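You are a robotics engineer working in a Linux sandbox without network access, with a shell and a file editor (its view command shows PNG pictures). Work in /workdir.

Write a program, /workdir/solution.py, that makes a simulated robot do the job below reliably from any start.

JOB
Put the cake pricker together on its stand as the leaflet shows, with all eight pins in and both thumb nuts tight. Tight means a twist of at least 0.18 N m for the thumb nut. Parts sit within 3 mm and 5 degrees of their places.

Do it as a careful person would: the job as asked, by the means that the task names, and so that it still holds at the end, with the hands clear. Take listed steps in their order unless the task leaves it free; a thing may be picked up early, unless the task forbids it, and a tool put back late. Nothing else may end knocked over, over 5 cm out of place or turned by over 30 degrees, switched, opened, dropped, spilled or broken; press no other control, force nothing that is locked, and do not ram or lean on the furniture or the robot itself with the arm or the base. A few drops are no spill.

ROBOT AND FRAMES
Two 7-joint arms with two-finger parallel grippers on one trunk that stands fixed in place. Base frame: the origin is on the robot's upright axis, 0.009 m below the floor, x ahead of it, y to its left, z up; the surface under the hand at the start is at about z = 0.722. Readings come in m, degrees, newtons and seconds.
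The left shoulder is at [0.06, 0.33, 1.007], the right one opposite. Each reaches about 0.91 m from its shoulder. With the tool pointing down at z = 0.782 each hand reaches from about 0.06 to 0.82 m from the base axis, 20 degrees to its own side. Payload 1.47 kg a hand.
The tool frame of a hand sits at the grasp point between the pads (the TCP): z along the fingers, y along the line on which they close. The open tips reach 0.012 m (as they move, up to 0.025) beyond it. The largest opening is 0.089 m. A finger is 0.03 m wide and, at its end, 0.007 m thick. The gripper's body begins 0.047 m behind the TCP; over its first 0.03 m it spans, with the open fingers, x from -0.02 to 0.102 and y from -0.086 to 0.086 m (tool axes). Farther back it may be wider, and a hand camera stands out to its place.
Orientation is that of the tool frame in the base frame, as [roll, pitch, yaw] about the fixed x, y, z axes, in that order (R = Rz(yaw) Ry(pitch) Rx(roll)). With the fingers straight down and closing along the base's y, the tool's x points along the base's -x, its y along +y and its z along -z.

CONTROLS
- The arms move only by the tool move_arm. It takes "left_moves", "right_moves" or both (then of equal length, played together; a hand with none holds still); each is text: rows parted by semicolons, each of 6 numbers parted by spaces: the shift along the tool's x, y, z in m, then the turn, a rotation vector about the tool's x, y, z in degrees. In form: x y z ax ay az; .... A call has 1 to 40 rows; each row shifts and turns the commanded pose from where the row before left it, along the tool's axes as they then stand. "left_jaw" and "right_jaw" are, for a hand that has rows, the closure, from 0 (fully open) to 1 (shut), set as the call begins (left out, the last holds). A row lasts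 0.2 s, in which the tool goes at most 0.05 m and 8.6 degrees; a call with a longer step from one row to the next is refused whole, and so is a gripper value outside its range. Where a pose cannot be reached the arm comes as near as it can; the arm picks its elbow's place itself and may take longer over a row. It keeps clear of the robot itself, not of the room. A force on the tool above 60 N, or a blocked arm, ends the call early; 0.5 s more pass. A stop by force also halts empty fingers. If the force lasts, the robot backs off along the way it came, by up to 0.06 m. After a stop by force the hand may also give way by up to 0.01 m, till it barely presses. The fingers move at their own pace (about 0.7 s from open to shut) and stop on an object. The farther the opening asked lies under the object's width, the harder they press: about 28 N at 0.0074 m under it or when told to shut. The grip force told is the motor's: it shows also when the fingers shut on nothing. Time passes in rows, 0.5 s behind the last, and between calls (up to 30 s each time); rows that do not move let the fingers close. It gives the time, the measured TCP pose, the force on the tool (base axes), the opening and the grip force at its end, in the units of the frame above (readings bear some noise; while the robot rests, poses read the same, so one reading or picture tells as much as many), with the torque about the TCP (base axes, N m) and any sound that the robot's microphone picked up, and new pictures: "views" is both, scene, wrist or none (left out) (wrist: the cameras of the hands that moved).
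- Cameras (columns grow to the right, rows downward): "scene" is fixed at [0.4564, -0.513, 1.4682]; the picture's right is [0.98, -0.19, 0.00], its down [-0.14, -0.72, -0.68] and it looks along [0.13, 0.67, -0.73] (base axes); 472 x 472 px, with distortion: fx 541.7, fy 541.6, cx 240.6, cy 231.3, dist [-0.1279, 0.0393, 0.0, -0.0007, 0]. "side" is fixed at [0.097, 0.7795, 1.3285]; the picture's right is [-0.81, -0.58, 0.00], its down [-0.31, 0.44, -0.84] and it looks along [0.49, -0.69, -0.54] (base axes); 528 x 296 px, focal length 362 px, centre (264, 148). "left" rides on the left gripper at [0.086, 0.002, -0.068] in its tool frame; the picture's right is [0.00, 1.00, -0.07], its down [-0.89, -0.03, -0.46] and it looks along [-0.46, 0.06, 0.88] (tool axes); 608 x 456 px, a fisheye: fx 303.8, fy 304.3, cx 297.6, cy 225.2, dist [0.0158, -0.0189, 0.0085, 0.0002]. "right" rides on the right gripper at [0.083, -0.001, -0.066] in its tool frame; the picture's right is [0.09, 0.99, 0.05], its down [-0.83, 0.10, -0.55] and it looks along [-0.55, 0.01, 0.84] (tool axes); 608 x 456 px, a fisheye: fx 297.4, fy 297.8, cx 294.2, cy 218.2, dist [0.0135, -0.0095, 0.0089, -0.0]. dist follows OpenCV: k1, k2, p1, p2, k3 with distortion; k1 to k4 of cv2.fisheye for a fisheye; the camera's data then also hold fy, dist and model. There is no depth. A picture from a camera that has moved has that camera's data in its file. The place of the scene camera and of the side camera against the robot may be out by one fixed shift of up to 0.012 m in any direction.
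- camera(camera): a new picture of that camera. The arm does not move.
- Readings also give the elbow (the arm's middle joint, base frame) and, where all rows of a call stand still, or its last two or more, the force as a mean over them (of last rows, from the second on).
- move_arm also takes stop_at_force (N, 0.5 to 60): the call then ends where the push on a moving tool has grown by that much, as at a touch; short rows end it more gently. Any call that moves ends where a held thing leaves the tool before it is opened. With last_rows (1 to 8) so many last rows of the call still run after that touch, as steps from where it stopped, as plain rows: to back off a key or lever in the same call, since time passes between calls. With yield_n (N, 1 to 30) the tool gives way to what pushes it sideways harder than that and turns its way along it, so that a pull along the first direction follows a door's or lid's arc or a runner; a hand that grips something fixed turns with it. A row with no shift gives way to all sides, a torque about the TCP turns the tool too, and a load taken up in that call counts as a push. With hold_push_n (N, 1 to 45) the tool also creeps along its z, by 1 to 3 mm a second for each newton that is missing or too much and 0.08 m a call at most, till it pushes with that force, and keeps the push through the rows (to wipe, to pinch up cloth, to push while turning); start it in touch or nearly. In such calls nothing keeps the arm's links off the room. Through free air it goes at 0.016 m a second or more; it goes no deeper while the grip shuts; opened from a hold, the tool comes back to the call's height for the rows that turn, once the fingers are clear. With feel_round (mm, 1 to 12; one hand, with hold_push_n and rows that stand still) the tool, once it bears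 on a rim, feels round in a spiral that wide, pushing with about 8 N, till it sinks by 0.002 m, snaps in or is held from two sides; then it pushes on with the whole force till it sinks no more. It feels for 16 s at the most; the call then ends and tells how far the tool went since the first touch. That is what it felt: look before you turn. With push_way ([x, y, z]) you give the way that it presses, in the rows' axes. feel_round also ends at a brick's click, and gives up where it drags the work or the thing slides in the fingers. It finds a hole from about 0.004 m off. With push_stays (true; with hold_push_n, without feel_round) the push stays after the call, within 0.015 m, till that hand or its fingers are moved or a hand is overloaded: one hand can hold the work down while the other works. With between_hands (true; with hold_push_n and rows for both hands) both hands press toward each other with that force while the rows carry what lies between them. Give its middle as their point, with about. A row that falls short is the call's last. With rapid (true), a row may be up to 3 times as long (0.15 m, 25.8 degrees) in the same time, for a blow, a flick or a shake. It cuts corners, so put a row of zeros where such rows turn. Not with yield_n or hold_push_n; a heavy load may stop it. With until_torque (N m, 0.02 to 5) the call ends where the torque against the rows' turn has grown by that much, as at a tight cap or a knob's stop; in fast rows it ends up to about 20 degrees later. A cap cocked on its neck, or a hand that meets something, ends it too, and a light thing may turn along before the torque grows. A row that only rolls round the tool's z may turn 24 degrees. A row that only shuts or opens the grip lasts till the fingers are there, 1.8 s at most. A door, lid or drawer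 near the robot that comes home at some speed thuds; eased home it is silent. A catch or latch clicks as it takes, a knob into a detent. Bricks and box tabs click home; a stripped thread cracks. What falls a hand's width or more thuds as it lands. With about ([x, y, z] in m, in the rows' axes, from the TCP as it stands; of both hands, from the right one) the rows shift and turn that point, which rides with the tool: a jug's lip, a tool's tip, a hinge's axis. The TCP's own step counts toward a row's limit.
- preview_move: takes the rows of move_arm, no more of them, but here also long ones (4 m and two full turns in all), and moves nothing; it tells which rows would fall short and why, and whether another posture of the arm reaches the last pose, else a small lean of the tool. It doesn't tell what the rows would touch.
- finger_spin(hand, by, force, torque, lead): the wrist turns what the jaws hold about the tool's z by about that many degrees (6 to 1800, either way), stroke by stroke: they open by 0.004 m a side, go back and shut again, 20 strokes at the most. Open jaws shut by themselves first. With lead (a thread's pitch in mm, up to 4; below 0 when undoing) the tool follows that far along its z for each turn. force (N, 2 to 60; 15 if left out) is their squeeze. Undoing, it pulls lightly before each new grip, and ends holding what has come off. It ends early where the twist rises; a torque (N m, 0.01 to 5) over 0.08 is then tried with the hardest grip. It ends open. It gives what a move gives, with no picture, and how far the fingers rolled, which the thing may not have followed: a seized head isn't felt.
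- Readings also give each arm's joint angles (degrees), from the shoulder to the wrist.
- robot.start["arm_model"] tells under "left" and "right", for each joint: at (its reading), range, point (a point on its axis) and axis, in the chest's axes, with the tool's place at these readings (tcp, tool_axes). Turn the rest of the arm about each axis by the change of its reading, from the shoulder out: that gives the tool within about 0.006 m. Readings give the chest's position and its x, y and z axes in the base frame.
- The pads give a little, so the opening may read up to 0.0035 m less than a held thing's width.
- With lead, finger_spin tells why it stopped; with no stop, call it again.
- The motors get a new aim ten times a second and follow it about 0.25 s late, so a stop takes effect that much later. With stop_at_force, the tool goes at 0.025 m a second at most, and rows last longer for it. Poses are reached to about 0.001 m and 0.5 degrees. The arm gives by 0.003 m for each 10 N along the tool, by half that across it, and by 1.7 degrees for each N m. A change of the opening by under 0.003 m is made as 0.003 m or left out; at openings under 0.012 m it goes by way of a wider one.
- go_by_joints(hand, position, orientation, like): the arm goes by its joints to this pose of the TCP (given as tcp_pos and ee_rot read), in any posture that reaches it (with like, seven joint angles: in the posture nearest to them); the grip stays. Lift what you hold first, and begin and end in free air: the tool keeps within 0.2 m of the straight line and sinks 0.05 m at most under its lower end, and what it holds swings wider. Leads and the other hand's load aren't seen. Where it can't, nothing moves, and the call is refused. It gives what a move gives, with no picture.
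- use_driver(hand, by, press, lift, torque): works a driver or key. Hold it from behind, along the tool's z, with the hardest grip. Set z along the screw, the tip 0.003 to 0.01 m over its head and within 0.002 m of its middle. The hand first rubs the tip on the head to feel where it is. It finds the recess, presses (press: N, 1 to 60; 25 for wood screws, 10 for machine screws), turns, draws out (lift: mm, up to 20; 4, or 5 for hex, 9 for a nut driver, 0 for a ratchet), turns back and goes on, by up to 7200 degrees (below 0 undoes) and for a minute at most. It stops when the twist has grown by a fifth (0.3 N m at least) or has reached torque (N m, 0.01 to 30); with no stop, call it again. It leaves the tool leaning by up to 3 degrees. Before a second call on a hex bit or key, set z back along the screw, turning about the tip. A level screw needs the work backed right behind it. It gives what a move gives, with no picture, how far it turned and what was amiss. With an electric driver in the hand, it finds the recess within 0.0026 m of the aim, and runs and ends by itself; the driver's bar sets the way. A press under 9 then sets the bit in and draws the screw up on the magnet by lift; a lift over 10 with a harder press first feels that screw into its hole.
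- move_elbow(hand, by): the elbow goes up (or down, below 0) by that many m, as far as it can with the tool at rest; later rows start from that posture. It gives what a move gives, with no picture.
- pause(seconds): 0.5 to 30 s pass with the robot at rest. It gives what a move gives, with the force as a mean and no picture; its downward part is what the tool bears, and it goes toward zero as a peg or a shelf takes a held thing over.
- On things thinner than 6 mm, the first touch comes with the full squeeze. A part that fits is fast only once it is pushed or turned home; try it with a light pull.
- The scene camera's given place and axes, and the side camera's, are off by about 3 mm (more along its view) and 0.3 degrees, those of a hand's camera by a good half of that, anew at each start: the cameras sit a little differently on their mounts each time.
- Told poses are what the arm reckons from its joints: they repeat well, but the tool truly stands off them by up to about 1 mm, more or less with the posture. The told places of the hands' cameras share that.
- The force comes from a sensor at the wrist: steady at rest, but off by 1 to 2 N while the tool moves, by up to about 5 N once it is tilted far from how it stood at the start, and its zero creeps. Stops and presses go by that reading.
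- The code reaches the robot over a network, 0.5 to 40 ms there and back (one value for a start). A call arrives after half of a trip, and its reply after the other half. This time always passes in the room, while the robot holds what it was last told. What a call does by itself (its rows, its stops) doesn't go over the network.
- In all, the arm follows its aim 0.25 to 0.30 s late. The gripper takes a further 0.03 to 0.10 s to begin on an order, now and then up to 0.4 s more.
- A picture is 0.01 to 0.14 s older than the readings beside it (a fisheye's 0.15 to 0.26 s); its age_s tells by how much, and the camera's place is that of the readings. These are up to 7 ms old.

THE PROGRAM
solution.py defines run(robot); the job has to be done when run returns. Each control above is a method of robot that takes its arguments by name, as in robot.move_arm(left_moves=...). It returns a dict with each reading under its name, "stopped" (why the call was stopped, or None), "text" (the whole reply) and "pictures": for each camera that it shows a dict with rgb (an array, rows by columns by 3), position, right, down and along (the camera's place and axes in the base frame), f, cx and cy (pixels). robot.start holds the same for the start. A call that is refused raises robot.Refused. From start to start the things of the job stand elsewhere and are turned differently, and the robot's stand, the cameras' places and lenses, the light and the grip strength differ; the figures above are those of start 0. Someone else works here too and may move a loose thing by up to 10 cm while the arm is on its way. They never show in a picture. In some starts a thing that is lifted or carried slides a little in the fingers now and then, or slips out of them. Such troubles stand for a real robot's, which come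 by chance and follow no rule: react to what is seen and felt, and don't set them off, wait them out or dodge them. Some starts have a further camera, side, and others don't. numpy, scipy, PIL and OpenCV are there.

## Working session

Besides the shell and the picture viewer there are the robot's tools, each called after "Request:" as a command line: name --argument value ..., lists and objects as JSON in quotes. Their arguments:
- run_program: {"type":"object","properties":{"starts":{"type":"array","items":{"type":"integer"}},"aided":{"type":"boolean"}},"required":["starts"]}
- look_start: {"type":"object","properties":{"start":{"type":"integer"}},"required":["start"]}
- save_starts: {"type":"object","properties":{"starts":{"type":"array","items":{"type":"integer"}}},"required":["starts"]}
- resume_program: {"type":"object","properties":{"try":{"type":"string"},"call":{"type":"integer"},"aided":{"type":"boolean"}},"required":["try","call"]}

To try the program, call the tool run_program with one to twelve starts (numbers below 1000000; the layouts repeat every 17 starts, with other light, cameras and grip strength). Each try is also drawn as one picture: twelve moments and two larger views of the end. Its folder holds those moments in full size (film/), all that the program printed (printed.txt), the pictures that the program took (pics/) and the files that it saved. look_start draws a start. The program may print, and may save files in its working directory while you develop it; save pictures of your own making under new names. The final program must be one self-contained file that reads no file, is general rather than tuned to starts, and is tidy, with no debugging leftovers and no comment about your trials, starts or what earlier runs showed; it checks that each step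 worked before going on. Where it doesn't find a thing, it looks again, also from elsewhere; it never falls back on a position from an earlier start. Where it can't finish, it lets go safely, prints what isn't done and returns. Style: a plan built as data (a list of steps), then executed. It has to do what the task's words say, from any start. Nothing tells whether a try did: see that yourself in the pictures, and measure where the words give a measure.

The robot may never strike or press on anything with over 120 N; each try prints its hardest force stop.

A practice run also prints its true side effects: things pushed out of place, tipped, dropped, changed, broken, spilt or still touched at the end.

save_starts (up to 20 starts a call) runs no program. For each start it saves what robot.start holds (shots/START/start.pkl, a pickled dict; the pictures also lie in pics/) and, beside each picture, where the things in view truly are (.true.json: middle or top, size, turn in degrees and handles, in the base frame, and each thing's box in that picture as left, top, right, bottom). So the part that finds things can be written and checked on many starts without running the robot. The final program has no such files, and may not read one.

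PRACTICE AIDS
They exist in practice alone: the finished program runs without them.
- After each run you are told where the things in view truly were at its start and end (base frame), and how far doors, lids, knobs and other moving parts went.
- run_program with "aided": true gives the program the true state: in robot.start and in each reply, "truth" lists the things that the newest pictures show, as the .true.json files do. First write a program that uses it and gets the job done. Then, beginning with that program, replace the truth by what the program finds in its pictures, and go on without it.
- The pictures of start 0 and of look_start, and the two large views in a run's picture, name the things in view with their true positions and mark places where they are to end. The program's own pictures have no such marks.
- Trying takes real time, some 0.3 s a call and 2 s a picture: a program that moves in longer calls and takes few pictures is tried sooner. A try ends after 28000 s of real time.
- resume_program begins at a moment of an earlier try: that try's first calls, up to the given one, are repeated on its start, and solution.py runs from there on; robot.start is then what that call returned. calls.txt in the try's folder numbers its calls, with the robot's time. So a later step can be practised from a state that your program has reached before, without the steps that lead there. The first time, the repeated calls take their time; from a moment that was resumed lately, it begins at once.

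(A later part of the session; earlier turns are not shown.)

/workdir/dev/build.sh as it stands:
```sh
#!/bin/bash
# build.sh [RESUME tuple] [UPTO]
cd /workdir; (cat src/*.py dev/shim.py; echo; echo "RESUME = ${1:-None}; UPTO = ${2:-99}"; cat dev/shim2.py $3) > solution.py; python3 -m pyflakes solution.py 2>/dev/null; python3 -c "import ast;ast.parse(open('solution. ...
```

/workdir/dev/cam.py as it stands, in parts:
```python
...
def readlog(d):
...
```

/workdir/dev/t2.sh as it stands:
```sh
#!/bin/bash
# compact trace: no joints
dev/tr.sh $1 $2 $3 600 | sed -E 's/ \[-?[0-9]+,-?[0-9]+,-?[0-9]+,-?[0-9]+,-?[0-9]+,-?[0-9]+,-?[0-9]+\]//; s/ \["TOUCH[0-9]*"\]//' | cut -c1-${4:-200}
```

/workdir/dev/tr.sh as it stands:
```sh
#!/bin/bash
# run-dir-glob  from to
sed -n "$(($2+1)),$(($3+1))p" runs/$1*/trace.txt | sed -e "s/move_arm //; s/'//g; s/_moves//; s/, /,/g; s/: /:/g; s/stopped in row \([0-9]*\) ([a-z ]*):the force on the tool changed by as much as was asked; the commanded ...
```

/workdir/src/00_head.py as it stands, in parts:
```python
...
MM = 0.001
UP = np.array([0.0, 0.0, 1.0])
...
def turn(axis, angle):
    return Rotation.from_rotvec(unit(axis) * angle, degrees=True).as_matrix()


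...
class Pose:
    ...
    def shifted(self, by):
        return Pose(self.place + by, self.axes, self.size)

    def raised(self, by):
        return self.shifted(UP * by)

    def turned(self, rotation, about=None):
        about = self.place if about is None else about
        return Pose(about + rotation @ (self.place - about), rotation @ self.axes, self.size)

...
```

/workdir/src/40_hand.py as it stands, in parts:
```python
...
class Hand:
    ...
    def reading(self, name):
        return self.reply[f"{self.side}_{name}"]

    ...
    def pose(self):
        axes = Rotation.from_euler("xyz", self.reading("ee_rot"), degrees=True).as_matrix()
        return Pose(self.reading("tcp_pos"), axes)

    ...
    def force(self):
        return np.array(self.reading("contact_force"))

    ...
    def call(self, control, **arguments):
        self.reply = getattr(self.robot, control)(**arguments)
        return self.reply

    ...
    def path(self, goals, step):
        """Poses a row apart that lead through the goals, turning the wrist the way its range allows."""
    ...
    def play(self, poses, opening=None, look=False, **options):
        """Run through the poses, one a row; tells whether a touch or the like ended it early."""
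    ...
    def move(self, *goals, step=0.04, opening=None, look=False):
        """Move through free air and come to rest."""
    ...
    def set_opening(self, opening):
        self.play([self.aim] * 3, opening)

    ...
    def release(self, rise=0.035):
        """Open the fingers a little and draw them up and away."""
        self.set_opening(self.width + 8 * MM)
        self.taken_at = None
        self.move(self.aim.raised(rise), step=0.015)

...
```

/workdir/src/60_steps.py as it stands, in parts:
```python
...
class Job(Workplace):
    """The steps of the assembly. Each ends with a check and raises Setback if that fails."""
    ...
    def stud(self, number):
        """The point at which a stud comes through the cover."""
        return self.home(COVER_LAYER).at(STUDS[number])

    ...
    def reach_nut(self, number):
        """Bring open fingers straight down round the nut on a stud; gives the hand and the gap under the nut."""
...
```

View /tmp/m.png

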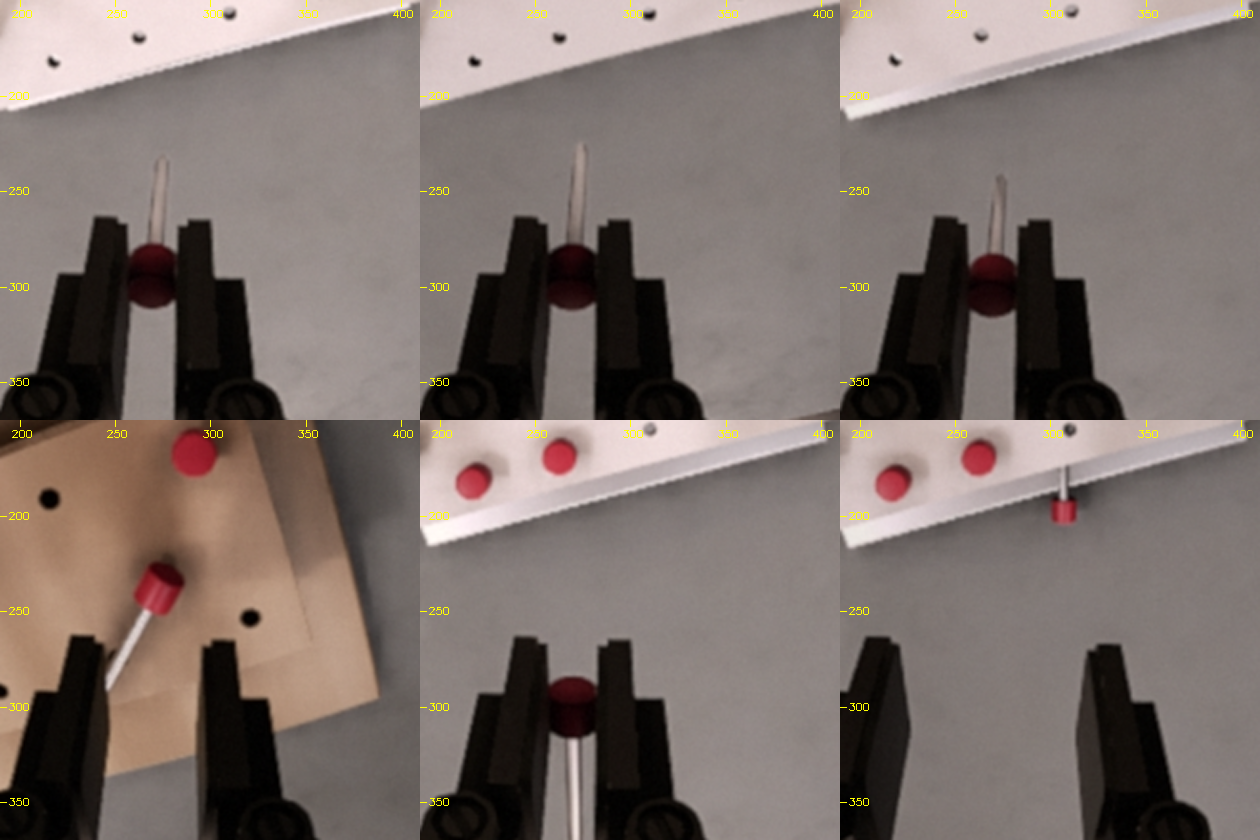

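```bash
cd /workdir && dev/t2.sh 016_start4 63 112 | grep saf | awk '{print $1,$4,$6,$8}' | paste - - ; dev/t2.sh 016_start4 132 136; echo; dev/t2.sh 016_start6 45 55;  dev/t2.sh 016_start6 86 95
```

```text
64 [0.6814,0.1278,0.9341] [-0.1,-0.2,0.2] 0.0117	66 [0.6795,0.1302,0.934] [-0.2,-0.1,0.6] 0.0117
68 [0.6835,0.1278,0.9339] [0.0,-0.2,0.3] 0.0117	70 [0.6791,0.1272,0.934] [-0.1,-0.2,0.4] 0.0117
72 [0.6802,0.1305,0.934] [0.1,-0.4,0.1] 0.0117	74 [0.6824,0.1265,0.9338] [-0.2,-0.4,0.0] 0.0117
76 [0.6826,0.1303,0.9337] [0.1,-0.1,0.2] 0.0117	78 [0.6778,0.1297,0.9338] [0.0,-0.3,0.6] 0.0117
80 [0.6849,0.1273,0.9336] [0.1,-0.2,0.2] 0.0117	82 [0.6779,0.1279,0.9335] [-0.1,-0.2,0.1] 0.0117
84 [0.6782,0.1315,0.9334] [0.2,0.0,0.0] 0.0117	86 [0.6844,0.126,0.9331] [0.1,-0.1,0.0] 0.0117
88 [0.6852,0.129,0.9332] [-0.4,-0.3,0.4] 0.0117	90 [0.6746,0.1304,0.9329] [-0.2,-0.3,-0.1] 0.0117
92 [0.6874,0.1274,0.9328] [-0.4,-0.1,-0.1] 0.0117	94 [0.6756,0.1284,0.9323] [-0.1,-0.3,0.0] 0.0117
96 [0.6769,0.132,0.9324] [0.2,-0.2,0.4] 0.0117	98 [0.6852,0.1254,0.932] [-0.4,0.1,0.0] 0.0112
100 [0.688,0.1292,0.932] [-0.2,-0.2,0.1] 0.0112	102 [0.6791,0.1247,0.9316] [-0.1,-0.3,0.0] 0.0112
104 [0.6829,0.1321,0.9314] [-0.2,-0.4,0.1] 0.0112	106 [0.6785,0.1257,0.9311] [-0.1,0.1,0.4] 0.0112
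108 [0.6805,0.1332,0.9309] [-0.2,-0.1,-0.1] 0.0112	110 [0.6817,0.124,0.9304] [0.0,0.0,-0.2] 0.0112
112 [0.6848,0.1321,0.9302] [-0.1,-0.3,0.0] 0.0112	
132 {left:14,V} 289.9 [0.6095,0.1894,0.9709] [-179.8,-8.0,-14.1] [-0.4,-0.3,-0.1] [0.06,-0.05,0.0] 0.0117 28.1  
133 {left:9} 292.4 [0.6854,0.128,0.9424] [179.9,-8.3,-17.6] [-0.3,-0.2,-0.3] [0.04,-0.02,-0.01] 0.0117 28.5  
134 {left:11,saf:3} 295.1 [0.6855,0.1279,0.9257] [179.9,-8.3,-17.6] [-0.1,-0.4,-0.4] [0.06,0.0,-0.01] 0.0117 28.0  
135 {left:6,saf:3} 296.9 [0.6856,0.1277,0.912] [179.9,-8.3,-17.6] [-0.3,-0.3,-0.3] [0.05,-0.03,0.0] 0.0117 27.2  
136 {left:3,left_jaw:0.779} 298.2 [0.6857,0.1276,0.912] [-179.8,-7.8,-17.6] [-0.5,0.0,-0.3] [0.01,-0.06,0.0] 0.0195 0.0  

45 {right:3,right_jaw:1.0} 119.4 [0.6321,-0.1203,0.8613] [-179.8,-4.0,20.1] [0.0,0.4,-0.3] [-0.07,-0.01,-0.01] 0.0104 28.2  
46 {right:7} 121.3 [0.6318,-0.1204,0.9204] [-179.8,-4.0,20.1] [0.0,0.4,-0.3] [-0.06,-0.01,-0.01] 0.0104 27.5  
47 {right:11,V} 124.1 [0.5917,0.0233,0.9549] [-179.8,-4.0,33.5] [-0.1,0.3,-0.3] [-0.06,-0.02,-0.01] 0.0104 28.4  
48 {right:8} 126.3 [0.6427,0.0658,0.9237] [-179.8,-4.0,34.0] [0.2,0.4,-0.2] [-0.06,0.02,0.01] 0.0104 28.0  
49 {right:11,saf:3} 128.3 [0.6429,0.0658,0.9154] [-179.8,-4.0,34.0] [0.1,0.5,0.3] [-0.08,-0.02,-0.01] 0.0104 27.8 TOUCH8
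50 {right:6} 130.1 [0.6414,0.0646,0.9184] [-179.8,-4.0,34.5] [0.2,0.5,-0.3] [-0.08,0.03,-0.01] 0.0104 28.1  
51 {right:8,saf:3} 131.5 [0.6416,0.0645,0.9152] [-179.8,-3.9,34.5] [0.1,0.5,0.5] [-0.12,0.02,-0.01] 0.0104 27.6 TOUCH5
52 {right:6} 133.2 [0.6436,0.0675,0.9185] [179.7,-4.0,34.0] [-0.1,0.5,-0.4] [-0.07,-0.01,0.0] 0.0104 28.0  
53 {right:8,saf:3} 135.4 [0.6437,0.0677,0.9077] [179.7,-4.0,34.0] [-0.1,0.6,-0.2] [-0.1,-0.01,0.0] 0.0104 28.5  
54 {right:6,saf:3} 137.1 [0.6439,0.0677,0.8946] [179.7,-4.0,34.0] [0.1,0.4,-0.2] [-0.07,0.02,-0.01] 0.0104 28.0  
55 {right:3,right_jaw:0.793} 138.4 [0.6439,0.0678,0.8947] [179.7,-4.0,34.0] [0.2,0.5,-0.1] [-0.08,0.02,0.0] 0.0184 0.1  
86 {right:7} 201.5 [0.5913,-0.1691,0.9218] [179.8,-4.0,16.5] [0.2,0.6,-0.5] [-0.08,0.01,-0.02] 0.0108 27.7  
87 {right:12,V} 204.4 [0.5899,0.0252,0.9553] [179.8,-4.2,33.7] [0.0,0.5,-0.1] [-0.07,-0.01,-0.01] 0.0108 27.2  
88 {right:8} 206.6 [0.603,0.0912,0.9239] [179.9,-4.1,37.6] [0.0,0.6,-0.3] [-0.09,-0.01,0.0] 0.0108 28.2  
89 {right:11,saf:3} 208.5 [0.6035,0.0912,0.9168] [179.9,-4.2,37.6] [0.3,0.4,0.2] [-0.05,-0.01,0.0] 0.0108 28.5 TOUCH7
90 {right:5} 210.1 [0.6022,0.0899,0.9198] [179.8,-3.7,37.7] [0.1,0.3,-0.3] [-0.05,0.0,0.0] 0.0108 28.0  
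91 {right:9,saf:3} 211.6 [0.6023,0.0898,0.9169] [179.8,-3.6,37.7] [0.2,0.5,0.4] [-0.06,-0.01,0.0] 0.0108 28.3 TOUCH5
92 {right:7} 213.5 [0.6059,0.0927,0.9196] [179.9,-4.2,37.7] [0.2,0.3,-0.4] [-0.06,0.02,-0.01] 0.0108 28.0  
93 {right:9,saf:3} 215.9 [0.6062,0.0924,0.9067] [179.9,-4.2,37.7] [0.0,0.3,-0.4] [-0.05,-0.02,0.0] 0.0104 28.1  
94 {right:6,saf:3} 217.6 [0.6058,0.0925,0.8947] [179.9,-4.2,37.7] [0.0,0.4,-0.4] [-0.05,-0.01,0.0] 0.0104 28.1  
95 {right:3,right_jaw:0.793} 218.9 [0.6056,0.0928,0.8949] [-179.9,-4.1,37.7] [0.1,0.3,-0.4] [-0.06,-0.01,-0.01] 0.0184 0.1  
```

```bash
cd /workdir && python3 - <<'E'
import sys; sys.path.insert(0,'dev')
from cam import readlog
import glob,os
for r in ('14_0','13_0','12_0','11_0','10_0','9_0'):
    try: L=readlog(r)
    except Exception as e: print(r,e); continue
    t=[x[2]['truth'] for x in L if x[2].get('truth')]
    print(r,len(L),len(t),[n for n,_,_ in L if n!='move_arm'])
    if t: print([q for q in t[-1] if 'nut' in q['name']][:2])
L=readlog('16_0')
print(L[0][2]['arm_model']['left']['range'])
for n,a,r in L:
    if n=='finger_spin': print(a,r['t'],r['text'].split('\n')[0][:300], [l for l in r['text'].split('\n') if not l.startswith(('left_','right_','t:','chest'))])
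print(L[199][2]['text'])
E
```

```text
14_0 41 0 ['start', 'finger_spin', 'finger_spin', 'finger_spin', 'go_by_joints']
13_0 50 0 ['start']
12_0 14 0 ['start', 'finger_spin']
11_0 22 0 ['start', 'finger_spin', 'finger_spin', 'finger_spin', 'finger_spin']
10_0 115 0 ['start', 'move_elbow', 'move_elbow', 'move_elbow', 'move_elbow']
9_0 30 30 ['start', 'move_elbow', 'move_elbow']
[{'name': 'thumb nut', 'centre': [0.766, -0.02, 0.729], 'size': [0.026, 0.026, 0.014], 'yaw': 30.0, 'tilt': 0, 'foot_top_z': [0.722, 0.736]}, {'name': 'thumb nut', 'centre': [0.697, -0.158, 0.737], 'size': [0.026, 0.026, 0.014], 'yaw': 77.0, 'tilt': 0, 'foot_top_z': [0.73, 0.744]}]
[[-175.0, 175.0], [-116.0, 118.0], [-175.0, 175.0], [-3.0, 181.0], [-175.0, 175.0], [-95.0, 178.0], [-175.0, 175.0]]
{'hand': 'left', 'by': 1080, 'force': 15, 'torque': 0.1, 'lead': 1.0} 409.0 t: 409.0 ['fingers rolled: 1080.0', 'strokes: 7']
{'hand': 'left', 'by': 1080, 'force': 15, 'torque': 0.1, 'lead': 1.0} 470.7 t: 470.7 ['fingers rolled: 900.0', 'strokes: 6']
{'hand': 'left', 'by': 1080, 'force': 15, 'torque': 0.1, 'lead': 1.0} 505.5 t: 505.5 ['fingers rolled: 316.0', 'strokes: 4', 'stopped: the twist at the wrist rose to the torque asked for']
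{'hand': 'left', 'by': 1080, 'force': 15, 'torque': 0.1, 'lead': 1.0} 628.1 t: 628.1 ['fingers rolled: 1080.0', 'strokes: 7']
{'hand': 'left', 'by': 1080, 'force': 15, 'torque': 0.1, 'lead': 1.0} 689.4 t: 689.4 ['fingers rolled: 890.0', 'strokes: 6']
{'hand': 'left', 'by': 1080, 'force': 15, 'torque': 0.1, 'lead': 1.0} 723.4 t: 723.4 ['fingers rolled: 309.0', 'strokes: 4', 'stopped: the twist at the wrist rose to the torque asked for']
t: 742.6
left_tcp_pos: [0.665, 0.2046, 0.829]
left_ee_rot: [-179.8, -0.1, -23.5]
left_contact_force: [0.8, 0.7, 2.5]
left_mean force: [0.73, 0.37, 2.63]
left_wrist_torque: [-0.09, 0.03, 0.18]
left_width: 0.0239
left_gripper_force: 28.2
left_joint angles: [7.6, 36.8, 5.3, 88.7, -4.1, 54.5, -9.2]
left_elbow: [0.275, 0.296, 1.21]
right_tcp_pos: [0.4199, -0.4998, 1.0034]
right_ee_rot: [-179.9, -0.1, -25.1]
right_contact_force: [-0.3, -0.5, -0.3]
right_mean force: [-0.16, -0.63, -0.38]
right_wrist_torque: [0.06, -0.05, 0.0]
right_width: 0.0332
right_gripper_force: 0.1
right_joint angles: [-3.3, -16.1, -19.9, 126.5, -5.7, 68.6, 4.7]
right_elbow: [0.0251, -0.3461, 1.3019]
left joints allow a turn about the tool's z of: [190.0, -210.0]
chest position: [-0.0001, 0.0001, 1.0069]
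chest axes: [[1.0, 0.0, 0.0], [0.0, 1.0, 0.0], [0.0, 0.0, 1.0]]
```

```bash
cd /workdir && cat > dev/x_undo.py <<'E'


def _tighten(self, number):
    hand, gap = self.reach_nut(number)
    def twist(n=5):
        return [hand.call("pause", seconds=0.5)[hand.side + "_wrist_torque"][2] for _ in range(n)]
    print('gap', gap, 'slack', twist())
    hand.set_opening(0)
    hand.play([hand.aim.raised(-1.5 * MM)] * 2)
    print(twist())
    for d in [1.5] * 8 + [-3] * 14 + [1.5] * 8:
        hand.play([hand.aim.turned(turn(UP, d))] * 2)
        t = twist(4)
        print(d, hand.reading('ee_rot')[2], t, '%.2f' % np.mean(t), hand.force[2], hand.width)
    hand.release()
Job.tighten = _tighten
E
dev/build.sh "('016_start6',16)" 17 dev/x_undo.py
```

```text
(no output)
```

Request:
resume_program --try "016_start6" --call 235

```text
start 6: the program ran to its end; ended at 915 s after 168 calls; force stops 0; side effects: none; picture: runs/017_start6/film.png
truly, at the start (base frame, m): pricker stand middle [0.63, 0.051, 0.811], turned -83.0 degrees; pin plate middle [0.548, 0.41, 0.812], turned 79.0 degrees; pricker pin middle [0.632, -0.119, 0.814], turned -171.0 degrees; pricker pin middle [0.641, -0.157, 0.814], turned -81.0 degrees; pricker pin middle [0.65, -0.195, 0.814], turned -28.0 degrees; pricker pin middle [0.66, -0.233, 0.814], turned -147.0 degrees; pricker pin middle [0.584, -0.13, 0.814], turned -91.0 degrees; pricker pin middle [0.593, -0.169, 0.814], turned 9.0 degrees; pricker pin middle [0.603, -0.207, 0.814], turned -53.0 degrees; pricker pin middle [0.612, -0.245, 0.814], turned -105.0 degrees; pricker cover middle [0.673, 0.426, 0.819], turned 84.0 degrees; thumb nut middle [0.764, 0.04, 0.784], turned 121.0 degrees; thumb nut middle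 [0.653, -0.395, 0.784], turned -110.0 degrees; pin board middle [0.617, -0.183, 0.805], turned -76.0 degrees
truly, at the end (base frame, m): pricker stand middle [0.634, 0.054, 0.811], turned -87.0 degrees; pin plate middle [0.633, 0.053, 0.849], turned -87.0 degrees; pricker pin middle [0.649, 0.069, 0.822], turned -174.0 degrees; pricker pin middle [0.652, 0.01, 0.822], turned -40.0 degrees; pricker pin middle [0.616, 0.067, 0.822], turned -141.0 degrees; pricker pin middle [0.648, 0.099, 0.822], turned -20.0 degrees; pricker pin middle [0.614, 0.096, 0.822], turned 33.0 degrees; pricker pin middle [0.617, 0.038, 0.822], turned -65.0 degrees; pricker pin middle [0.619, 0.008, 0.822], turned -52.0 degrees; pricker cover middle [0.634, 0.053, 0.874], turned 93.0 degrees; thumb nut middle [0.637, -0.014, 0.864], turned 33.0 degrees; thumb nut middle [0.63, 0.12, 0.864], turned -162.0 degrees; pin board middle [0.617, -0.183, 0.805], turned -76.0 degrees; pricker leaflet middle [0.929, 0.13, 0.916], turned -92.0 degrees; plate board middle [0.625, 0.41, 0.786], turned -92.0 degrees
gap 0.0005479863034364898 slack [-0.02, -0.01, -0.02, -0.01, -0.01]
[0.05, -0.05, 0.1, 0.0, -0.03]
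1.5 30.2 [-0.14, -0.02, -0.11, 0.01] -0.07 2.9 0.0236
1.5 31.7 [-0.1, -0.12, 0.02, -0.01] -0.05 3.0 0.0236
1.5 33.2 [-0.11, -0.06, -0.13, 0.01] -0.07 3.5 0.0236
1.5 34.8 [-0.14, -0.02, 0.01, -0.1] -0.06 3.4 0.0236
1.5 36.3 [-0.15, -0.12, -0.04, 0.03] -0.07 3.2 0.0236
1.5 37.9 [-0.04, 0.02, -0.04, -0.08] -0.04 3.4 0.0236
1.5 39.2 [-0.08, -0.07, -0.06, -0.04] -0.06 3.3 0.0236
1.5 40.7 [-0.06, -0.01, -0.1, -0.01] -0.04 3.1 0.0236
-3 37.8 [0.06, 0.04, 0.02, 0.0] 0.03 4.1 0.0236
-3 34.8 [0.03, 0.07, 0.12, -0.07] 0.04 3.7 0.0236
-3 32.1 [0.05, 0.08, -0.02, 0.03] 0.04 3.6 0.0236
-3 28.9 [0.11, -0.01, 0.14, -0.03] 0.05 4.4 0.0236
-3 26.1 [0.16, 0.09, 0.0, 0.09] 0.08 2.5 0.0236
-3 23.1 [0.15, 0.18, 0.13, 0.15] 0.15 2.7 0.0236
-3 20.2 [0.17, 0.09, 0.1, 0.1] 0.11 3.2 0.0236
-3 17.0 [0.24, 0.09, 0.1, 0.07] 0.12 3.3 0.0236
-3 14.1 [0.16, 0.13, 0.09, 0.1] 0.12 2.1 0.0239
-3 11.2 [0.21, 0.16, 0.07, 0.17] 0.15 2.4 0.0239
-3 8.0 [0.19, 0.16, 0.11, 0.16] 0.15 2.9 0.0239
-3 5.2 [0.18, 0.16, 0.18, 0.12] 0.16 3.3 0.0239
-3 2.1 [0.19, 0.19, 0.17, 0.14] 0.17 2.3 0.0245
-3 -0.9 [0.13, 0.07, 0.1, 0.1] 0.10 2.1 0.0248
1.5 0.3 [-0.03, 0.04, 0.01, 0.12] 0.04 2.6 0.0245
1.5 2.3 [0.1, 0.16, 0.15, 0.15] 0.14 0.2 0.0245
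1.5 3.5 [0.08, 0.05, 0.14, 0.15] 0.11 0.1 0.0239
1.5 4.8 [-0.03, -0.01, 0.0, -0.03] -0.02 0.0 0.0239
1.5 6.2 [-0.13, -0.08, -0.03, -0.05] -0.07 0.0 0.0236
1.5 7.7 [-0.22, -0.13, -0.1, -0.03] -0.12 1.0 0.0236
1.5 9.1 [-0.21, -0.07, -0.01, -0.03] -0.08 1.3 0.0236
1.5 10.7 [-0.14, -0.14, -0.04, -0.06] -0.10 1.0 0.0236
The cake pricker is put together.
```

```bash
cd /workdir && cat > dev/x_undo.py <<'E'


def _tighten(self, number):
    hand, gap = self.reach_nut(number)
    def twist(n=5):
        return [hand.call("pause", seconds=0.5)[hand.side + "_wrist_torque"][2] for _ in range(n)]
    def yaws():
        t = hand.robot.camera(camera=hand.side).get('truth') or []
        return [(q['name'][-5:], q['yaw']) for q in t if 'cover' in q['name'] or 'nut' in q['name'] and q['centre'][1] < 0.05]
    print('gap', gap, 'slack', twist(), yaws())
    hand.set_opening(0)
    print(twist(), yaws())
    hand.play([hand.aim.raised(-5 * MM)] * 2)
    print(twist(), yaws())
    for d in [-4] * 16 + [4] * 6:
        hand.play([hand.aim.turned(turn(UP, d))] * 2)
        t = twist(6)
        print(d, hand.reading('ee_rot')[2], t, '%.2f' % np.mean(t), hand.force[2], hand.pose.place[2], hand.width, yaws())
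    hand.play([hand.aim.raised(5 * MM)] * 2)
    hand.release()
Job.tighten = _tighten
E
dev/build.sh "('016_start6',16)" 17 dev/x_undo.py
```

```text
(no output)
```

Request:
resume_program --try "016_start6" --call 235 --aided true

```text
start 6: the program ran to its end; ended at 926 s after 203 calls; force stops 0; side effects: none; picture: runs/018_start6/film.png
truly, at the start (base frame, m): pricker stand middle [0.63, 0.051, 0.811], turned -83.0 degrees; pin plate middle [0.548, 0.41, 0.812], turned 79.0 degrees; pricker pin middle [0.632, -0.119, 0.814], turned -171.0 degrees; pricker pin middle [0.641, -0.157, 0.814], turned -81.0 degrees; pricker pin middle [0.65, -0.195, 0.814], turned -28.0 degrees; pricker pin middle [0.66, -0.233, 0.814], turned -147.0 degrees; pricker pin middle [0.584, -0.13, 0.814], turned -91.0 degrees; pricker pin middle [0.593, -0.169, 0.814], turned 9.0 degrees; pricker pin middle [0.603, -0.207, 0.814], turned -53.0 degrees; pricker pin middle [0.612, -0.245, 0.814], turned -105.0 degrees; pricker cover middle [0.673, 0.426, 0.819], turned 84.0 degrees; thumb nut middle [0.764, 0.04, 0.784], turned 121.0 degrees; thumb nut middle [0.653, -0.395, 0.784], turned -110.0 degrees; pin board middle [0.617, -0.183, 0.805], turned -76.0 degrees
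truly, at the end (base frame, m): pricker stand middle [0.618, 0.052, 0.811], turned -74.0 degrees; pin plate middle [0.618, 0.051, 0.849], turned -74.0 degrees; pricker cover middle [0.618, 0.052, 0.874], turned 106.0 degrees; thumb nut middle [0.637, -0.013, 0.864], turned 53.0 degrees; thumb nut middle [0.599, 0.115, 0.864], turned -149.0 degrees; pin board middle [0.617, -0.183, 0.805], turned -76.0 degrees; pricker leaflet middle [0.929, 0.13, 0.916], turned -92.0 degrees; plate board middle [0.625, 0.41, 0.786], turned -92.0 degrees
.0), ('b nut', 51.0)]
[0.03, -0.04, 0.04, -0.05, -0.02] [('cover', 97.0), ('b nut', 51.0)]
[0.0, 0.05, 0.13, -0.01, 0.05] [('cover', 97.0), ('b nut', 51.0)]
-4 24.9 [0.08, 0.16, 0.15, 0.1, 0.07, 0.07] 0.11 6.1 0.885 0.0236 [('cover', 97.0), ('b nut', 49.0)]
-4 21.0 [0.17, 0.15, 0.09, 0.0, 0.14, 0.08] 0.10 6.4 0.8848 0.0236 [('cover', 97.0), ('b nut', 45.0)]
-4 16.9 [0.15, 0.09, 0.12, 0.2, 0.14, 0.05] 0.13 6.8 0.8847 0.0239 [('cover', 97.0), ('b nut', 41.0)]
-4 12.9 [0.27, 0.15, 0.06, 0.14, 0.16, 0.01] 0.13 5.9 0.8847 0.0239 [('cover', 97.0), ('b nut', 38.0)]
-4 9.0 [0.2, 0.17, 0.14, 0.06, 0.08, 0.07] 0.12 6.2 0.8843 0.0245 [('cover', 97.0), ('b nut', 36.0)]
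-4 5.0 [0.17, 0.17, 0.08, 0.1, 0.14, 0.16] 0.14 5.7 0.884 0.0248 [('cover', 97.0), ('b nut', 36.0)]
-4 1.2 [0.13, 0.08, 0.05, 0.12, 0.12, 0.12] 0.10 4.6 0.8836 0.0248 [('cover', 96.0), ('b nut', 35.0)]
-4 -3.1 [0.22, 0.05, 0.11, 0.12, 0.03, 0.1] 0.10 4.2 0.8834 0.0252 [('cover', 96.0), ('b nut', 34.0)]
-4 -6.9 [0.16, 0.1, 0.11, 0.09, 0.05, 0.08] 0.10 4.7 0.8831 0.0252 [('cover', 96.0), ('b nut', 34.0)]
-4 -10.8 [0.1, 0.11, 0.08, 0.07, 0.07, 0.08] 0.09 4.1 0.8829 0.0256 [('cover', 96.0), ('b nut', 34.0)]
-4 -15.0 [0.08, 0.07, 0.07, 0.07, 0.05, 0.05] 0.07 2.9 0.8824 0.0252 [('cover', 96.0), ('b nut', 34.0)]
-4 -19.2 [0.03, 0.0, 0.03, -0.02, -0.04, -0.06] -0.01 3.6 0.8817 0.0252 [('cover', 96.0), ('b nut', 34.0)]
-4 -23.3 [0.0, 0.02, 0.01, 0.01, 0.0, 0.0] 0.01 3.2 0.8816 0.0248 [('cover', 96.0), ('b nut', 34.0)]
-4 -27.4 [-0.04, -0.01, -0.03, -0.03, -0.05, -0.04] -0.03 3.3 0.8815 0.0245 [('cover', 96.0), ('b nut', 34.0)]
-4 -31.1 [0.05, 0.05, 0.04, 0.04, 0.04, 0.03] 0.04 3.5 0.8816 0.0239 [('cover', 96.0), ('b nut', 34.0)]
-4 -34.8 [0.12, 0.11, 0.12, 0.13, 0.12, 0.13] 0.12 3.8 0.8816 0.0236 [('cover', 96.0), ('b nut', 34.0)]
4 -31.8 [-0.36, -0.36, -0.35, -0.36, -0.34, -0.32] -0.35 3.4 0.8816 0.0236 [('cover', 97.0), ('b nut', 35.0)]
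4 -27.7 [-0.32, -0.35, -0.3, -0.36, -0.3, -0.31] -0.32 3.1 0.8816 0.0236 [('cover', 100.0), ('b nut', 38.0)]
4 -24.0 [-0.33, -0.34, -0.34, -0.32, -0.32, -0.31] -0.33 3.0 0.8816 0.0239 [('cover', 102.0), ('b nut', 41.0)]
4 -19.9 [-0.3, -0.29, -0.3, -0.31, -0.3, -0.29] -0.30 3.1 0.8816 0.0239 [('cover', 104.0), ('b nut', 45.0)]
4 -15.9 [-0.35, -0.35, -0.33, -0.32, -0.35, -0.33] -0.34 2.9 0.8816 0.0239 [('cover', 106.0), ('b nut', 49.0)]
4 -11.7 [-0.32, -0.31, -0.32, -0.34, -0.33, -0.32] -0.32 3.4 0.8816 0.0239 [('cover', 106.0), ('b nut', 53.0)]
The cake pricker is put together.
```

```bash
cd /workdir && cat > dev/x_undo.py <<'E'


def _tighten(self, number):
    hand, gap = self.reach_nut(number)
    def twist(n=5):
        t = np.array([hand.call("pause", seconds=0.5)[hand.side + "_wrist_torque"] for _ in range(n)])
        return 'Tz %.3f sd %s F %s z %.4f w %.4f' % (t[:, 2].mean(), np.round(t.std(0), 2), hand.force, hand.pose.place[2], hand.width)
    def yaws():
        t = hand.robot.camera(camera=hand.side).get('truth') or []
        return [q['yaw'] for q in t if 'cover' in q['name'] or 'nut' in q['name'] and q['centre'][1] < 0.05]
    base = hand.aim.turned(turn(UP, -2))
    for dz, dx, op in ((5, 0, 0), (2, 0, 0), (0, 0, 0), (-1.5, 0, 0), (-2.5, 0, 0), (-3.5, 0, 0), (0, 5, 0), (0, -5, 0), (0, 0, 0.02)):
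        hand.move(base.raised(dz * MM).shifted(base.axes[:, 0] * dx * MM))
        hand.set_opening(op)
        print(dz, dx, op, twist(8), yaws())
        hand.set_opening(0.034)
    hand.release()
Job.tighten = _tighten
E
dev/build.sh "('016_start6',16)" 17 dev/x_undo.py; python3 - <<'E'
import sys; sys.path.insert(0,'/workdir/dev')
from cam import readlog
for r in ('11_0','12_0','14_0'):
    L=readlog(r); print(r)
    for i,(n,a,x) in enumerate(L):
        h=a.get('hand') or ('left' if 'left_moves' in a else 'right')
        if n=='finger_spin' or 'until_torque' in a: print(' ',i,{k:v for k,v in a.items() if 'moves' not in k},x[h+'_ee_rot'][2],x[h+'_wrist_torque'][2],x[h+'_width'],[l[:90] for l in x['text'].split('\n') if not l.startswith(('left','right','t:','chest'))])
E
```

```text
11_0
  13 {'hand': 'left', 'by': 1080, 'force': 15, 'torque': 0.25, 'lead': 1.0} 156.5 0.01 0.0379 ['fingers rolled: 1080.0', 'strokes: 7']
  15 {'hand': 'left', 'by': 1080, 'force': 15, 'torque': 0.25, 'lead': 1.0} 166.2 0.02 0.036 ['fingers rolled: 890.0', 'strokes: 6']
  17 {'hand': 'left', 'by': 1080, 'force': 15, 'torque': 0.25, 'lead': 1.0} -138.8 0.01 0.036 ['fingers rolled: 323.0', 'strokes: 4', 'stopped: the twist at the wrist rose to the torque asked for']
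  19 {'hand': 'left', 'by': 1080, 'force': 15, 'torque': 0.25, 'lead': 1.0} -143.9 0.01 0.036 ['fingers rolled: 1.0', 'strokes: 2', 'stopped: the twist at the wrist rose to the torque asked for']
12_0
  10 {'hand': 'left', 'by': 1800, 'force': 15, 'torque': 0.07, 'lead': 1.0} -11.8 0.0 0.0 ['fingers rolled: 0.0', 'strokes: 0', 'stopped: the grip shut on nothing']
14_0
  13 {'hand': 'left', 'by': 1800, 'force': 15, 'torque': 0.07, 'lead': 1.0} 167.6 0.01 0.0379 ['fingers rolled: 1080.0', 'strokes: 7']
  14 {'hand': 'left', 'by': 1800, 'force': 15, 'torque': 0.07, 'lead': 1.0} 167.3 0.01 0.036 ['fingers rolled: 900.0', 'strokes: 6']
  15 {'hand': 'left', 'by': 1800, 'force': 15, 'torque': 0.07, 'lead': 1.0} -92.7 0.02 0.0364 ['fingers rolled: 309.0', 'strokes: 4', 'stopped: the twist at the wrist rose to the torque asked for']
```

Request:
resume_program --try "016_start6" --call 235 --aided true

```text
start 6: the program ran to its end; ended at 862 s after 114 calls; force stops 0; side effects: none; picture: runs/019_start6/film.png
truly, at the start (base frame, m): pricker stand middle [0.63, 0.051, 0.811], turned -83.0 degrees; pin plate middle [0.548, 0.41, 0.812], turned 79.0 degrees; pricker pin middle [0.632, -0.119, 0.814], turned -171.0 degrees; pricker pin middle [0.641, -0.157, 0.814], turned -81.0 degrees; pricker pin middle [0.65, -0.195, 0.814], turned -28.0 degrees; pricker pin middle [0.66, -0.233, 0.814], turned -147.0 degrees; pricker pin middle [0.584, -0.13, 0.814], turned -91.0 degrees; pricker pin middle [0.593, -0.169, 0.814], turned 9.0 degrees; pricker pin middle [0.603, -0.207, 0.814], turned -53.0 degrees; pricker pin middle [0.612, -0.245, 0.814], turned -105.0 degrees; pricker cover middle [0.673, 0.426, 0.819], turned 84.0 degrees;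 thumb nut middle [0.764, 0.04, 0.784], turned 121.0 degrees; thumb nut middle [0.653, -0.395, 0.784], turned -110.0 degrees; pin board middle [0.617, -0.183, 0.805], turned -76.0 degrees
truly, at the end (base frame, m): pricker stand middle [0.63, 0.053, 0.811], turned -83.0 degrees; pin plate middle [0.63, 0.053, 0.849], turned -83.0 degrees; pricker pin middle [0.642, 0.099, 0.822], turned -16.0 degrees; pricker cover middle [0.63, 0.053, 0.874], turned 97.0 degrees; thumb nut middle [0.638, -0.013, 0.864], turned 51.0 degrees; thumb nut middle [0.622, 0.119, 0.864], turned -159.0 degrees; pin board middle [0.617, -0.183, 0.805], turned -76.0 degrees; pricker leaflet middle [0.929, 0.13, 0.916], turned -92.0 degrees; plate board middle [0.625, 0.41, 0.786], turned -92.0 degrees
5 0 0 Tz 0.068 sd [0.09 0.02 0.03] F [ 0.1  0.  -0.1] z 0.8898 w 0.0236 [97.0, 51.0]
2 0 0 Tz 0.021 sd [0.11 0.04 0.03] F [ 0.   0.4 -0.1] z 0.8873 w 0.0236 [97.0, 51.0]
0 0 0 Tz 0.026 sd [0.12 0.04 0.03] F [ 0.2 -0.2  0.1] z 0.8849 w 0.0236 [97.0, 51.0]
-1.5 0 0 Tz 0.005 sd [0.11 0.04 0.03] F [-0.1  0.1  0.5] z 0.8831 w 0.0236 [97.0, 51.0]
-2.5 0 0 Tz 0.008 sd [0.1  0.04 0.02] F [0.7 0.3 0.2] z 0.8822 w 0.0236 [97.0, 51.0]
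-3.5 0 0 Tz -0.022 sd [0.15 0.02 0.04] F [-0.5 -0.5  2.5] z 0.8817 w 0.0236 [97.0, 51.0]
0 5 0 Tz 0.005 sd [0.1  0.05 0.03] F [ 0.7  0.2 -0.2] z 0.8845 w 0.0236 [97.0, 51.0]
0 -5 0 Tz 0.003 sd [0.07 0.04 0.03] F [-0.7 -0.4  0.9] z 0.8847 w 0.0236 [97.0, 51.0]
0 0 0.02 Tz 0.026 sd [0.08 0.02 0.04] F [-0.4 -0.3  0. ] z 0.8849 w 0.0236 [97.0, 51.0]
The cake pricker is put together.
```

```bash
cd /workdir && cat > dev/x_undo.py <<'E'


def _tighten(self, number):
    hand, gap = self.reach_nut(number)
    def yaws():
        t = hand.robot.camera(camera='scene').get('truth') or []
        t += hand.robot.camera(camera=hand.side).get('truth') or []
        return {q['name'][-3:]: q['yaw'] for q in t if 'cover' in q['name'] or 'nut' in q['name'] and q['centre'][1] < 0.05}
    base = hand.aim
    def spin(by, torque):
        r = hand.call("finger_spin", hand=hand.side, by=by, force=15, torque=torque, lead=0.8 * np.sign(by))
        print(by, torque, r.get('fingers rolled'), r.get('strokes'), (r['stopped'] or '')[:40], hand.reading('ee_rot')[2], hand.pose.place[2], yaws())
        hand.aim = hand.pose
        hand.move(base)
    spin(-60, 0.5)
    for t in (0.05, 0.1, 0.15, 0.2, 0.25, 0.3, 0.35, 0.4):
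        spin(90, t)
    for t in (0.1, 0.15, 0.2, 0.25, 0.3, 0.35):
        spin(-20, t)
    hand.release()
Job.tighten = _tighten
E
dev/build.sh "('016_start6',16)" 17 dev/x_undo.py
```

```text
(no output)
```

Request:
resume_program --try "016_start6" --call 235 --aided true

```text
start 6: the program ran to its end; ended at 938 s after 66 calls; force stops 0; side effects: the hand isn't clear of sp cover; sp nut0 was turned back after it was tightened; picture: runs/020_start6/film.png
truly, at the start (base frame, m): pricker stand middle [0.63, 0.051, 0.811], turned -83.0 degrees; pin plate middle [0.548, 0.41, 0.812], turned 79.0 degrees; pricker pin middle [0.632, -0.119, 0.814], turned -171.0 degrees; pricker pin middle [0.641, -0.157, 0.814], turned -81.0 degrees; pricker pin middle [0.65, -0.195, 0.814], turned -28.0 degrees; pricker pin middle [0.66, -0.233, 0.814], turned -147.0 degrees; pricker pin middle [0.584, -0.13, 0.814], turned -91.0 degrees; pricker pin middle [0.593, -0.169, 0.814], turned 9.0 degrees; pricker pin middle [0.603, -0.207, 0.814], turned -53.0 degrees; pricker pin middle [0.612, -0.245, 0.814], turned -105.0 degrees; pricker cover middle [0.673, 0.426, 0.819], turned 84.0 degrees; thumb nut middle [0.764, 0.04, 0.784], turned 121.0 degrees; thumb nut middle [0.653, -0.395, 0.784], turned -110.0 degrees; pin board middle [0.617, -0.183, 0.805], turned -76.0 degrees
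truly, at the end (base frame, m): pricker stand middle [0.658, 0.046, 0.811], turned -111.0 degrees; pin plate middle [0.658, 0.046, 0.849], turned -110.0 degrees; pricker cover middle [0.658, 0.046, 0.874], turned 70.0 degrees; thumb nut middle [0.635, -0.016, 0.864], turned 105.0 degrees; thumb nut middle [0.681, 0.109, 0.864], turned 175.0 degrees; pin board middle [0.617, -0.183, 0.805], turned -76.0 degrees; pricker leaflet middle [0.929, 0.13, 0.916], turned -92.0 degrees; plate board middle [0.625, 0.41, 0.786], turned -92.0 degrees
-60 0.5 -60.0 1  88.8 0.885 {'ver': 97.0, 'nut': 111.0}
90 0.05 31.0 2 the twist at the wrist rose to the torqu 16.0 0.8844 {'ver': 97.0, 'nut': 70.0}
90 0.1 2.0 2 the twist at the wrist rose to the torqu 22.9 0.8846 {'ver': 97.0, 'nut': 57.0}
90 0.15 1.0 2 the twist at the wrist rose to the torqu 27.3 0.8847 {'ver': 97.0, 'nut': 49.0}
90 0.2 1.0 2 the twist at the wrist rose to the torqu 25.0 0.8848 {'ver': 97.0, 'nut': 47.0}
90 0.25 2.0 2 the twist at the wrist rose to the torqu 21.3 0.8843 {'ver': 97.0, 'nut': 44.0}
90 0.3 10.0 2 the twist at the wrist rose to the torqu 16.5 0.8839 {'ver': 93.0, 'nut': 39.0}
90 0.35 17.0 2 the twist at the wrist rose to the torqu 5.2 0.8841 {'ver': 88.0, 'nut': 28.0}
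90 0.4 90.0 3  -69.4 0.8853 {'ver': 63.0, 'nut': 1.0}
-20 0.1 -1.0 2 the twist at the wrist rose to the torqu 29.1 0.8839 {'ver': 67.0, 'nut': 8.0}
-20 0.15 -1.0 2 the twist at the wrist rose to the torqu 32.6 0.8841 {'ver': 67.0, 'nut': 12.0}
-20 0.2 -20.0 2  66.5 0.884 {'ver': 70.0, 'nut': 45.0}
-20 0.25 -20.0 1  48.7 0.8845 {'ver': 70.0, 'nut': 66.0}
-20 0.3 -20.0 1  48.7 0.8843 {'ver': 70.0, 'nut': 85.0}
-20 0.35 -20.0 1  48.5 0.8846 {'ver': 70.0, 'nut': 105.0}
The cake pricker is put together.
```

```bash
cd /workdir && cat > dev/x_undo.py <<'E'


def _tighten(self, number):
    hand, gap = self.reach_nut(number)
    y = self.stud(number)[1]
    def yaws():
        t = hand.robot.camera(camera='scene').get('truth') or []
        t += hand.robot.camera(camera=hand.side).get('truth') or []
        return {q['name'][-3:]: q['yaw'] for q in t if 'cover' in q['name'] or 'nut' in q['name'] and abs(q['centre'][1] - y) < 0.03}
    base = hand.aim
    def spin(by, torque):
        r = hand.call("finger_spin", hand=hand.side, by=by, force=15, torque=torque, lead=0.8 * np.sign(by))
        print(by, torque, r.get('fingers rolled'), r.get('strokes'), (r['stopped'] or '')[:40], hand.reading('ee_rot')[2], hand.pose.place[2], yaws())
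        hand.aim = hand.pose
        hand.move(base)
    print(yaws())
    for t in TORQUES[number]:
        spin(90, t)
    spin(-120, 0.5)
    hand.release()
Job.tighten = _tighten
TORQUES = ((), ())
E
dev/build.sh "('016_start6',15)" 18 dev/x_undo.py
```

```text
(no output)
```

Request:
resume_program --try "016_start6" --call 235 --aided true

```text
start 6: the program ran to its end; ended at 815 s after 31 calls; force stops 0; side effects: sp nut0 was turned back after it was tightened; picture: runs/021_start6/film.png
truly, at the start (base frame, m): pricker stand middle [0.63, 0.051, 0.811], turned -83.0 degrees; pin plate middle [0.548, 0.41, 0.812], turned 79.0 degrees; pricker pin middle [0.632, -0.119, 0.814], turned -171.0 degrees; pricker pin middle [0.641, -0.157, 0.814], turned -81.0 degrees; pricker pin middle [0.65, -0.195, 0.814], turned -28.0 degrees; pricker pin middle [0.66, -0.233, 0.814], turned -147.0 degrees; pricker pin middle [0.584, -0.13, 0.814], turned -91.0 degrees; pricker pin middle [0.593, -0.169, 0.814], turned 9.0 degrees; pricker pin middle [0.603, -0.207, 0.814], turned -53.0 degrees; pricker pin middle [0.612, -0.245, 0.814], turned -105.0 degrees; pricker cover middle [0.673, 0.426, 0.819], turned 84.0 degrees; thumb nut middle [0.764, 0.04, 0.784], turned 121.0 degrees; thumb nut middle [0.653, -0.395, 0.784], turned -110.0 degrees; pin board middle [0.617, -0.183, 0.805], turned -76.0 degrees
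truly, at the end (base frame, m): pricker stand middle [0.63, 0.053, 0.811], turned -83.0 degrees; pin plate middle [0.63, 0.053, 0.849], turned -83.0 degrees; pricker pin middle [0.612, 0.065, 0.822], turned -137.0 degrees; pricker pin middle [0.608, 0.095, 0.822], turned 37.0 degrees; pricker pin middle [0.615, 0.036, 0.822], turned -61.0 degrees; pricker pin middle [0.619, 0.007, 0.822], turned -48.0 degrees; pricker cover middle [0.631, 0.053, 0.874], turned 97.0 degrees; thumb nut middle [0.639, -0.013, 0.864], turned 172.0 degrees; thumb nut middle [0.622, 0.119, 0.864], turned -58.0 degrees; plate board middle [0.625, 0.41, 0.786], turned -92.0 degrees
{'ver': 97.0, 'nut': -159.0}
-120 0.5 -120.0 2  99.6 0.886 {'ver': 97.0, 'nut': -58.0}
{'ver': 97.0, 'nut': 52.0}
-120 0.5 -120.0 2  148.8 0.8851 {'ver': 97.0, 'nut': 172.0}
The cake pricker is put together.
```

```bash
cd /workdir && for r in 016_start0 016_start2 016_start4 016_start6 015_start1 015_start3; do echo $r; grep move_elbow runs/$r/trace.txt | sed -E "s/.*'hand': '(.).*(\[-?[0-9]+, -?[0-9]+, -?[0-9]+, [0-9]+, -?[0-9]+), .*/\1\2]/" | tr -d ' ' | head -8 | paste -s; done; grep go_by runs/014_start0/trace.txt | cut -c1-700
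```

```text
016_start0
r[-1,-16,-22,128,-6]	l[11,-18,-32,126,-10]	r[2,-17,-25,127,-7]	l[-26,-15,1,126,0]	r[-3,-16,-20,126,-6]	l[-16,-15,-8,126,-2]
016_start2
r[2,-16,-25,128,-7]	l[24,-19,-46,131,-15]	r[4,-15,-28,132,-8]	l[16,-17,-38,131,-11]	r[6,-15,-29,132,-9]	l[10,-16,-33,131,-10]	r[8,-16,-31,132,-9]	l[9,-16,-32,132,-10]
016_start4
r[11,-18,-30,114,-9]	l[-2,-17,-20,116,-6]	r[10,-19,-30,116,-9]	l[-10,-16,-13,117,-4]	r[-14,-16,-10,116,-3]	l[-17,-16,-7,116,-2]	r[-4,-17,-18,117,-5]	l[-27,-16,2,116,0]
016_start6
r[-2,-17,-20,121,-6]	l[-6,-17,-17,118,-5]	r[4,-17,-25,118,-7]	l[-16,-16,-8,119,-2]	r[2,-18,-24,119,-7]	l[-12,-16,-12,119,-4]	r[1,-17,-23,118,-6]	l[-8,-16,-15,119,-4]
015_start1
r[1,-15,-24,130,-7]	l[-18,-14,-7,130,-2]	r[12,-17,-34,129,-11]	l[-32,-14,6,130,2]	r[-14,-14,-10,129,-3]	l[-29,-14,4,129,1]	r[-11,-15,-14,130,-4]	l[3,-16,-26,130,-7]
015_start3
r[-6,-16,-17,114,-4]	l[-5,-17,-18,117,-5]	r[-6,-16,-17,116,-4]	l[-12,-16,-11,117,-3]	r[5,-18,-25,116,-8]	l[-20,-16,-4,117,-1]	r[9,-18,-29,116,-9]	l[-29,-16,3,117,1]
39 go_by_joints {'hand': 'left', 'position': [0.55, 0.25, 0.95], 'orientation': [180, 0, 0], 'like': [-4.4, 36.5, 21.3, 86.4, -14.6, 59.7, -86.3]} 471.9 [0.5496, 0.2503, 0.9498] [-180.0, -0.2, 0.0] [0.2, 0.3, -0.4] [-0.03, 0.02, 0.01] 0.04 0.0 [54, 8, -47, 113, 7, 61, 4]  
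```

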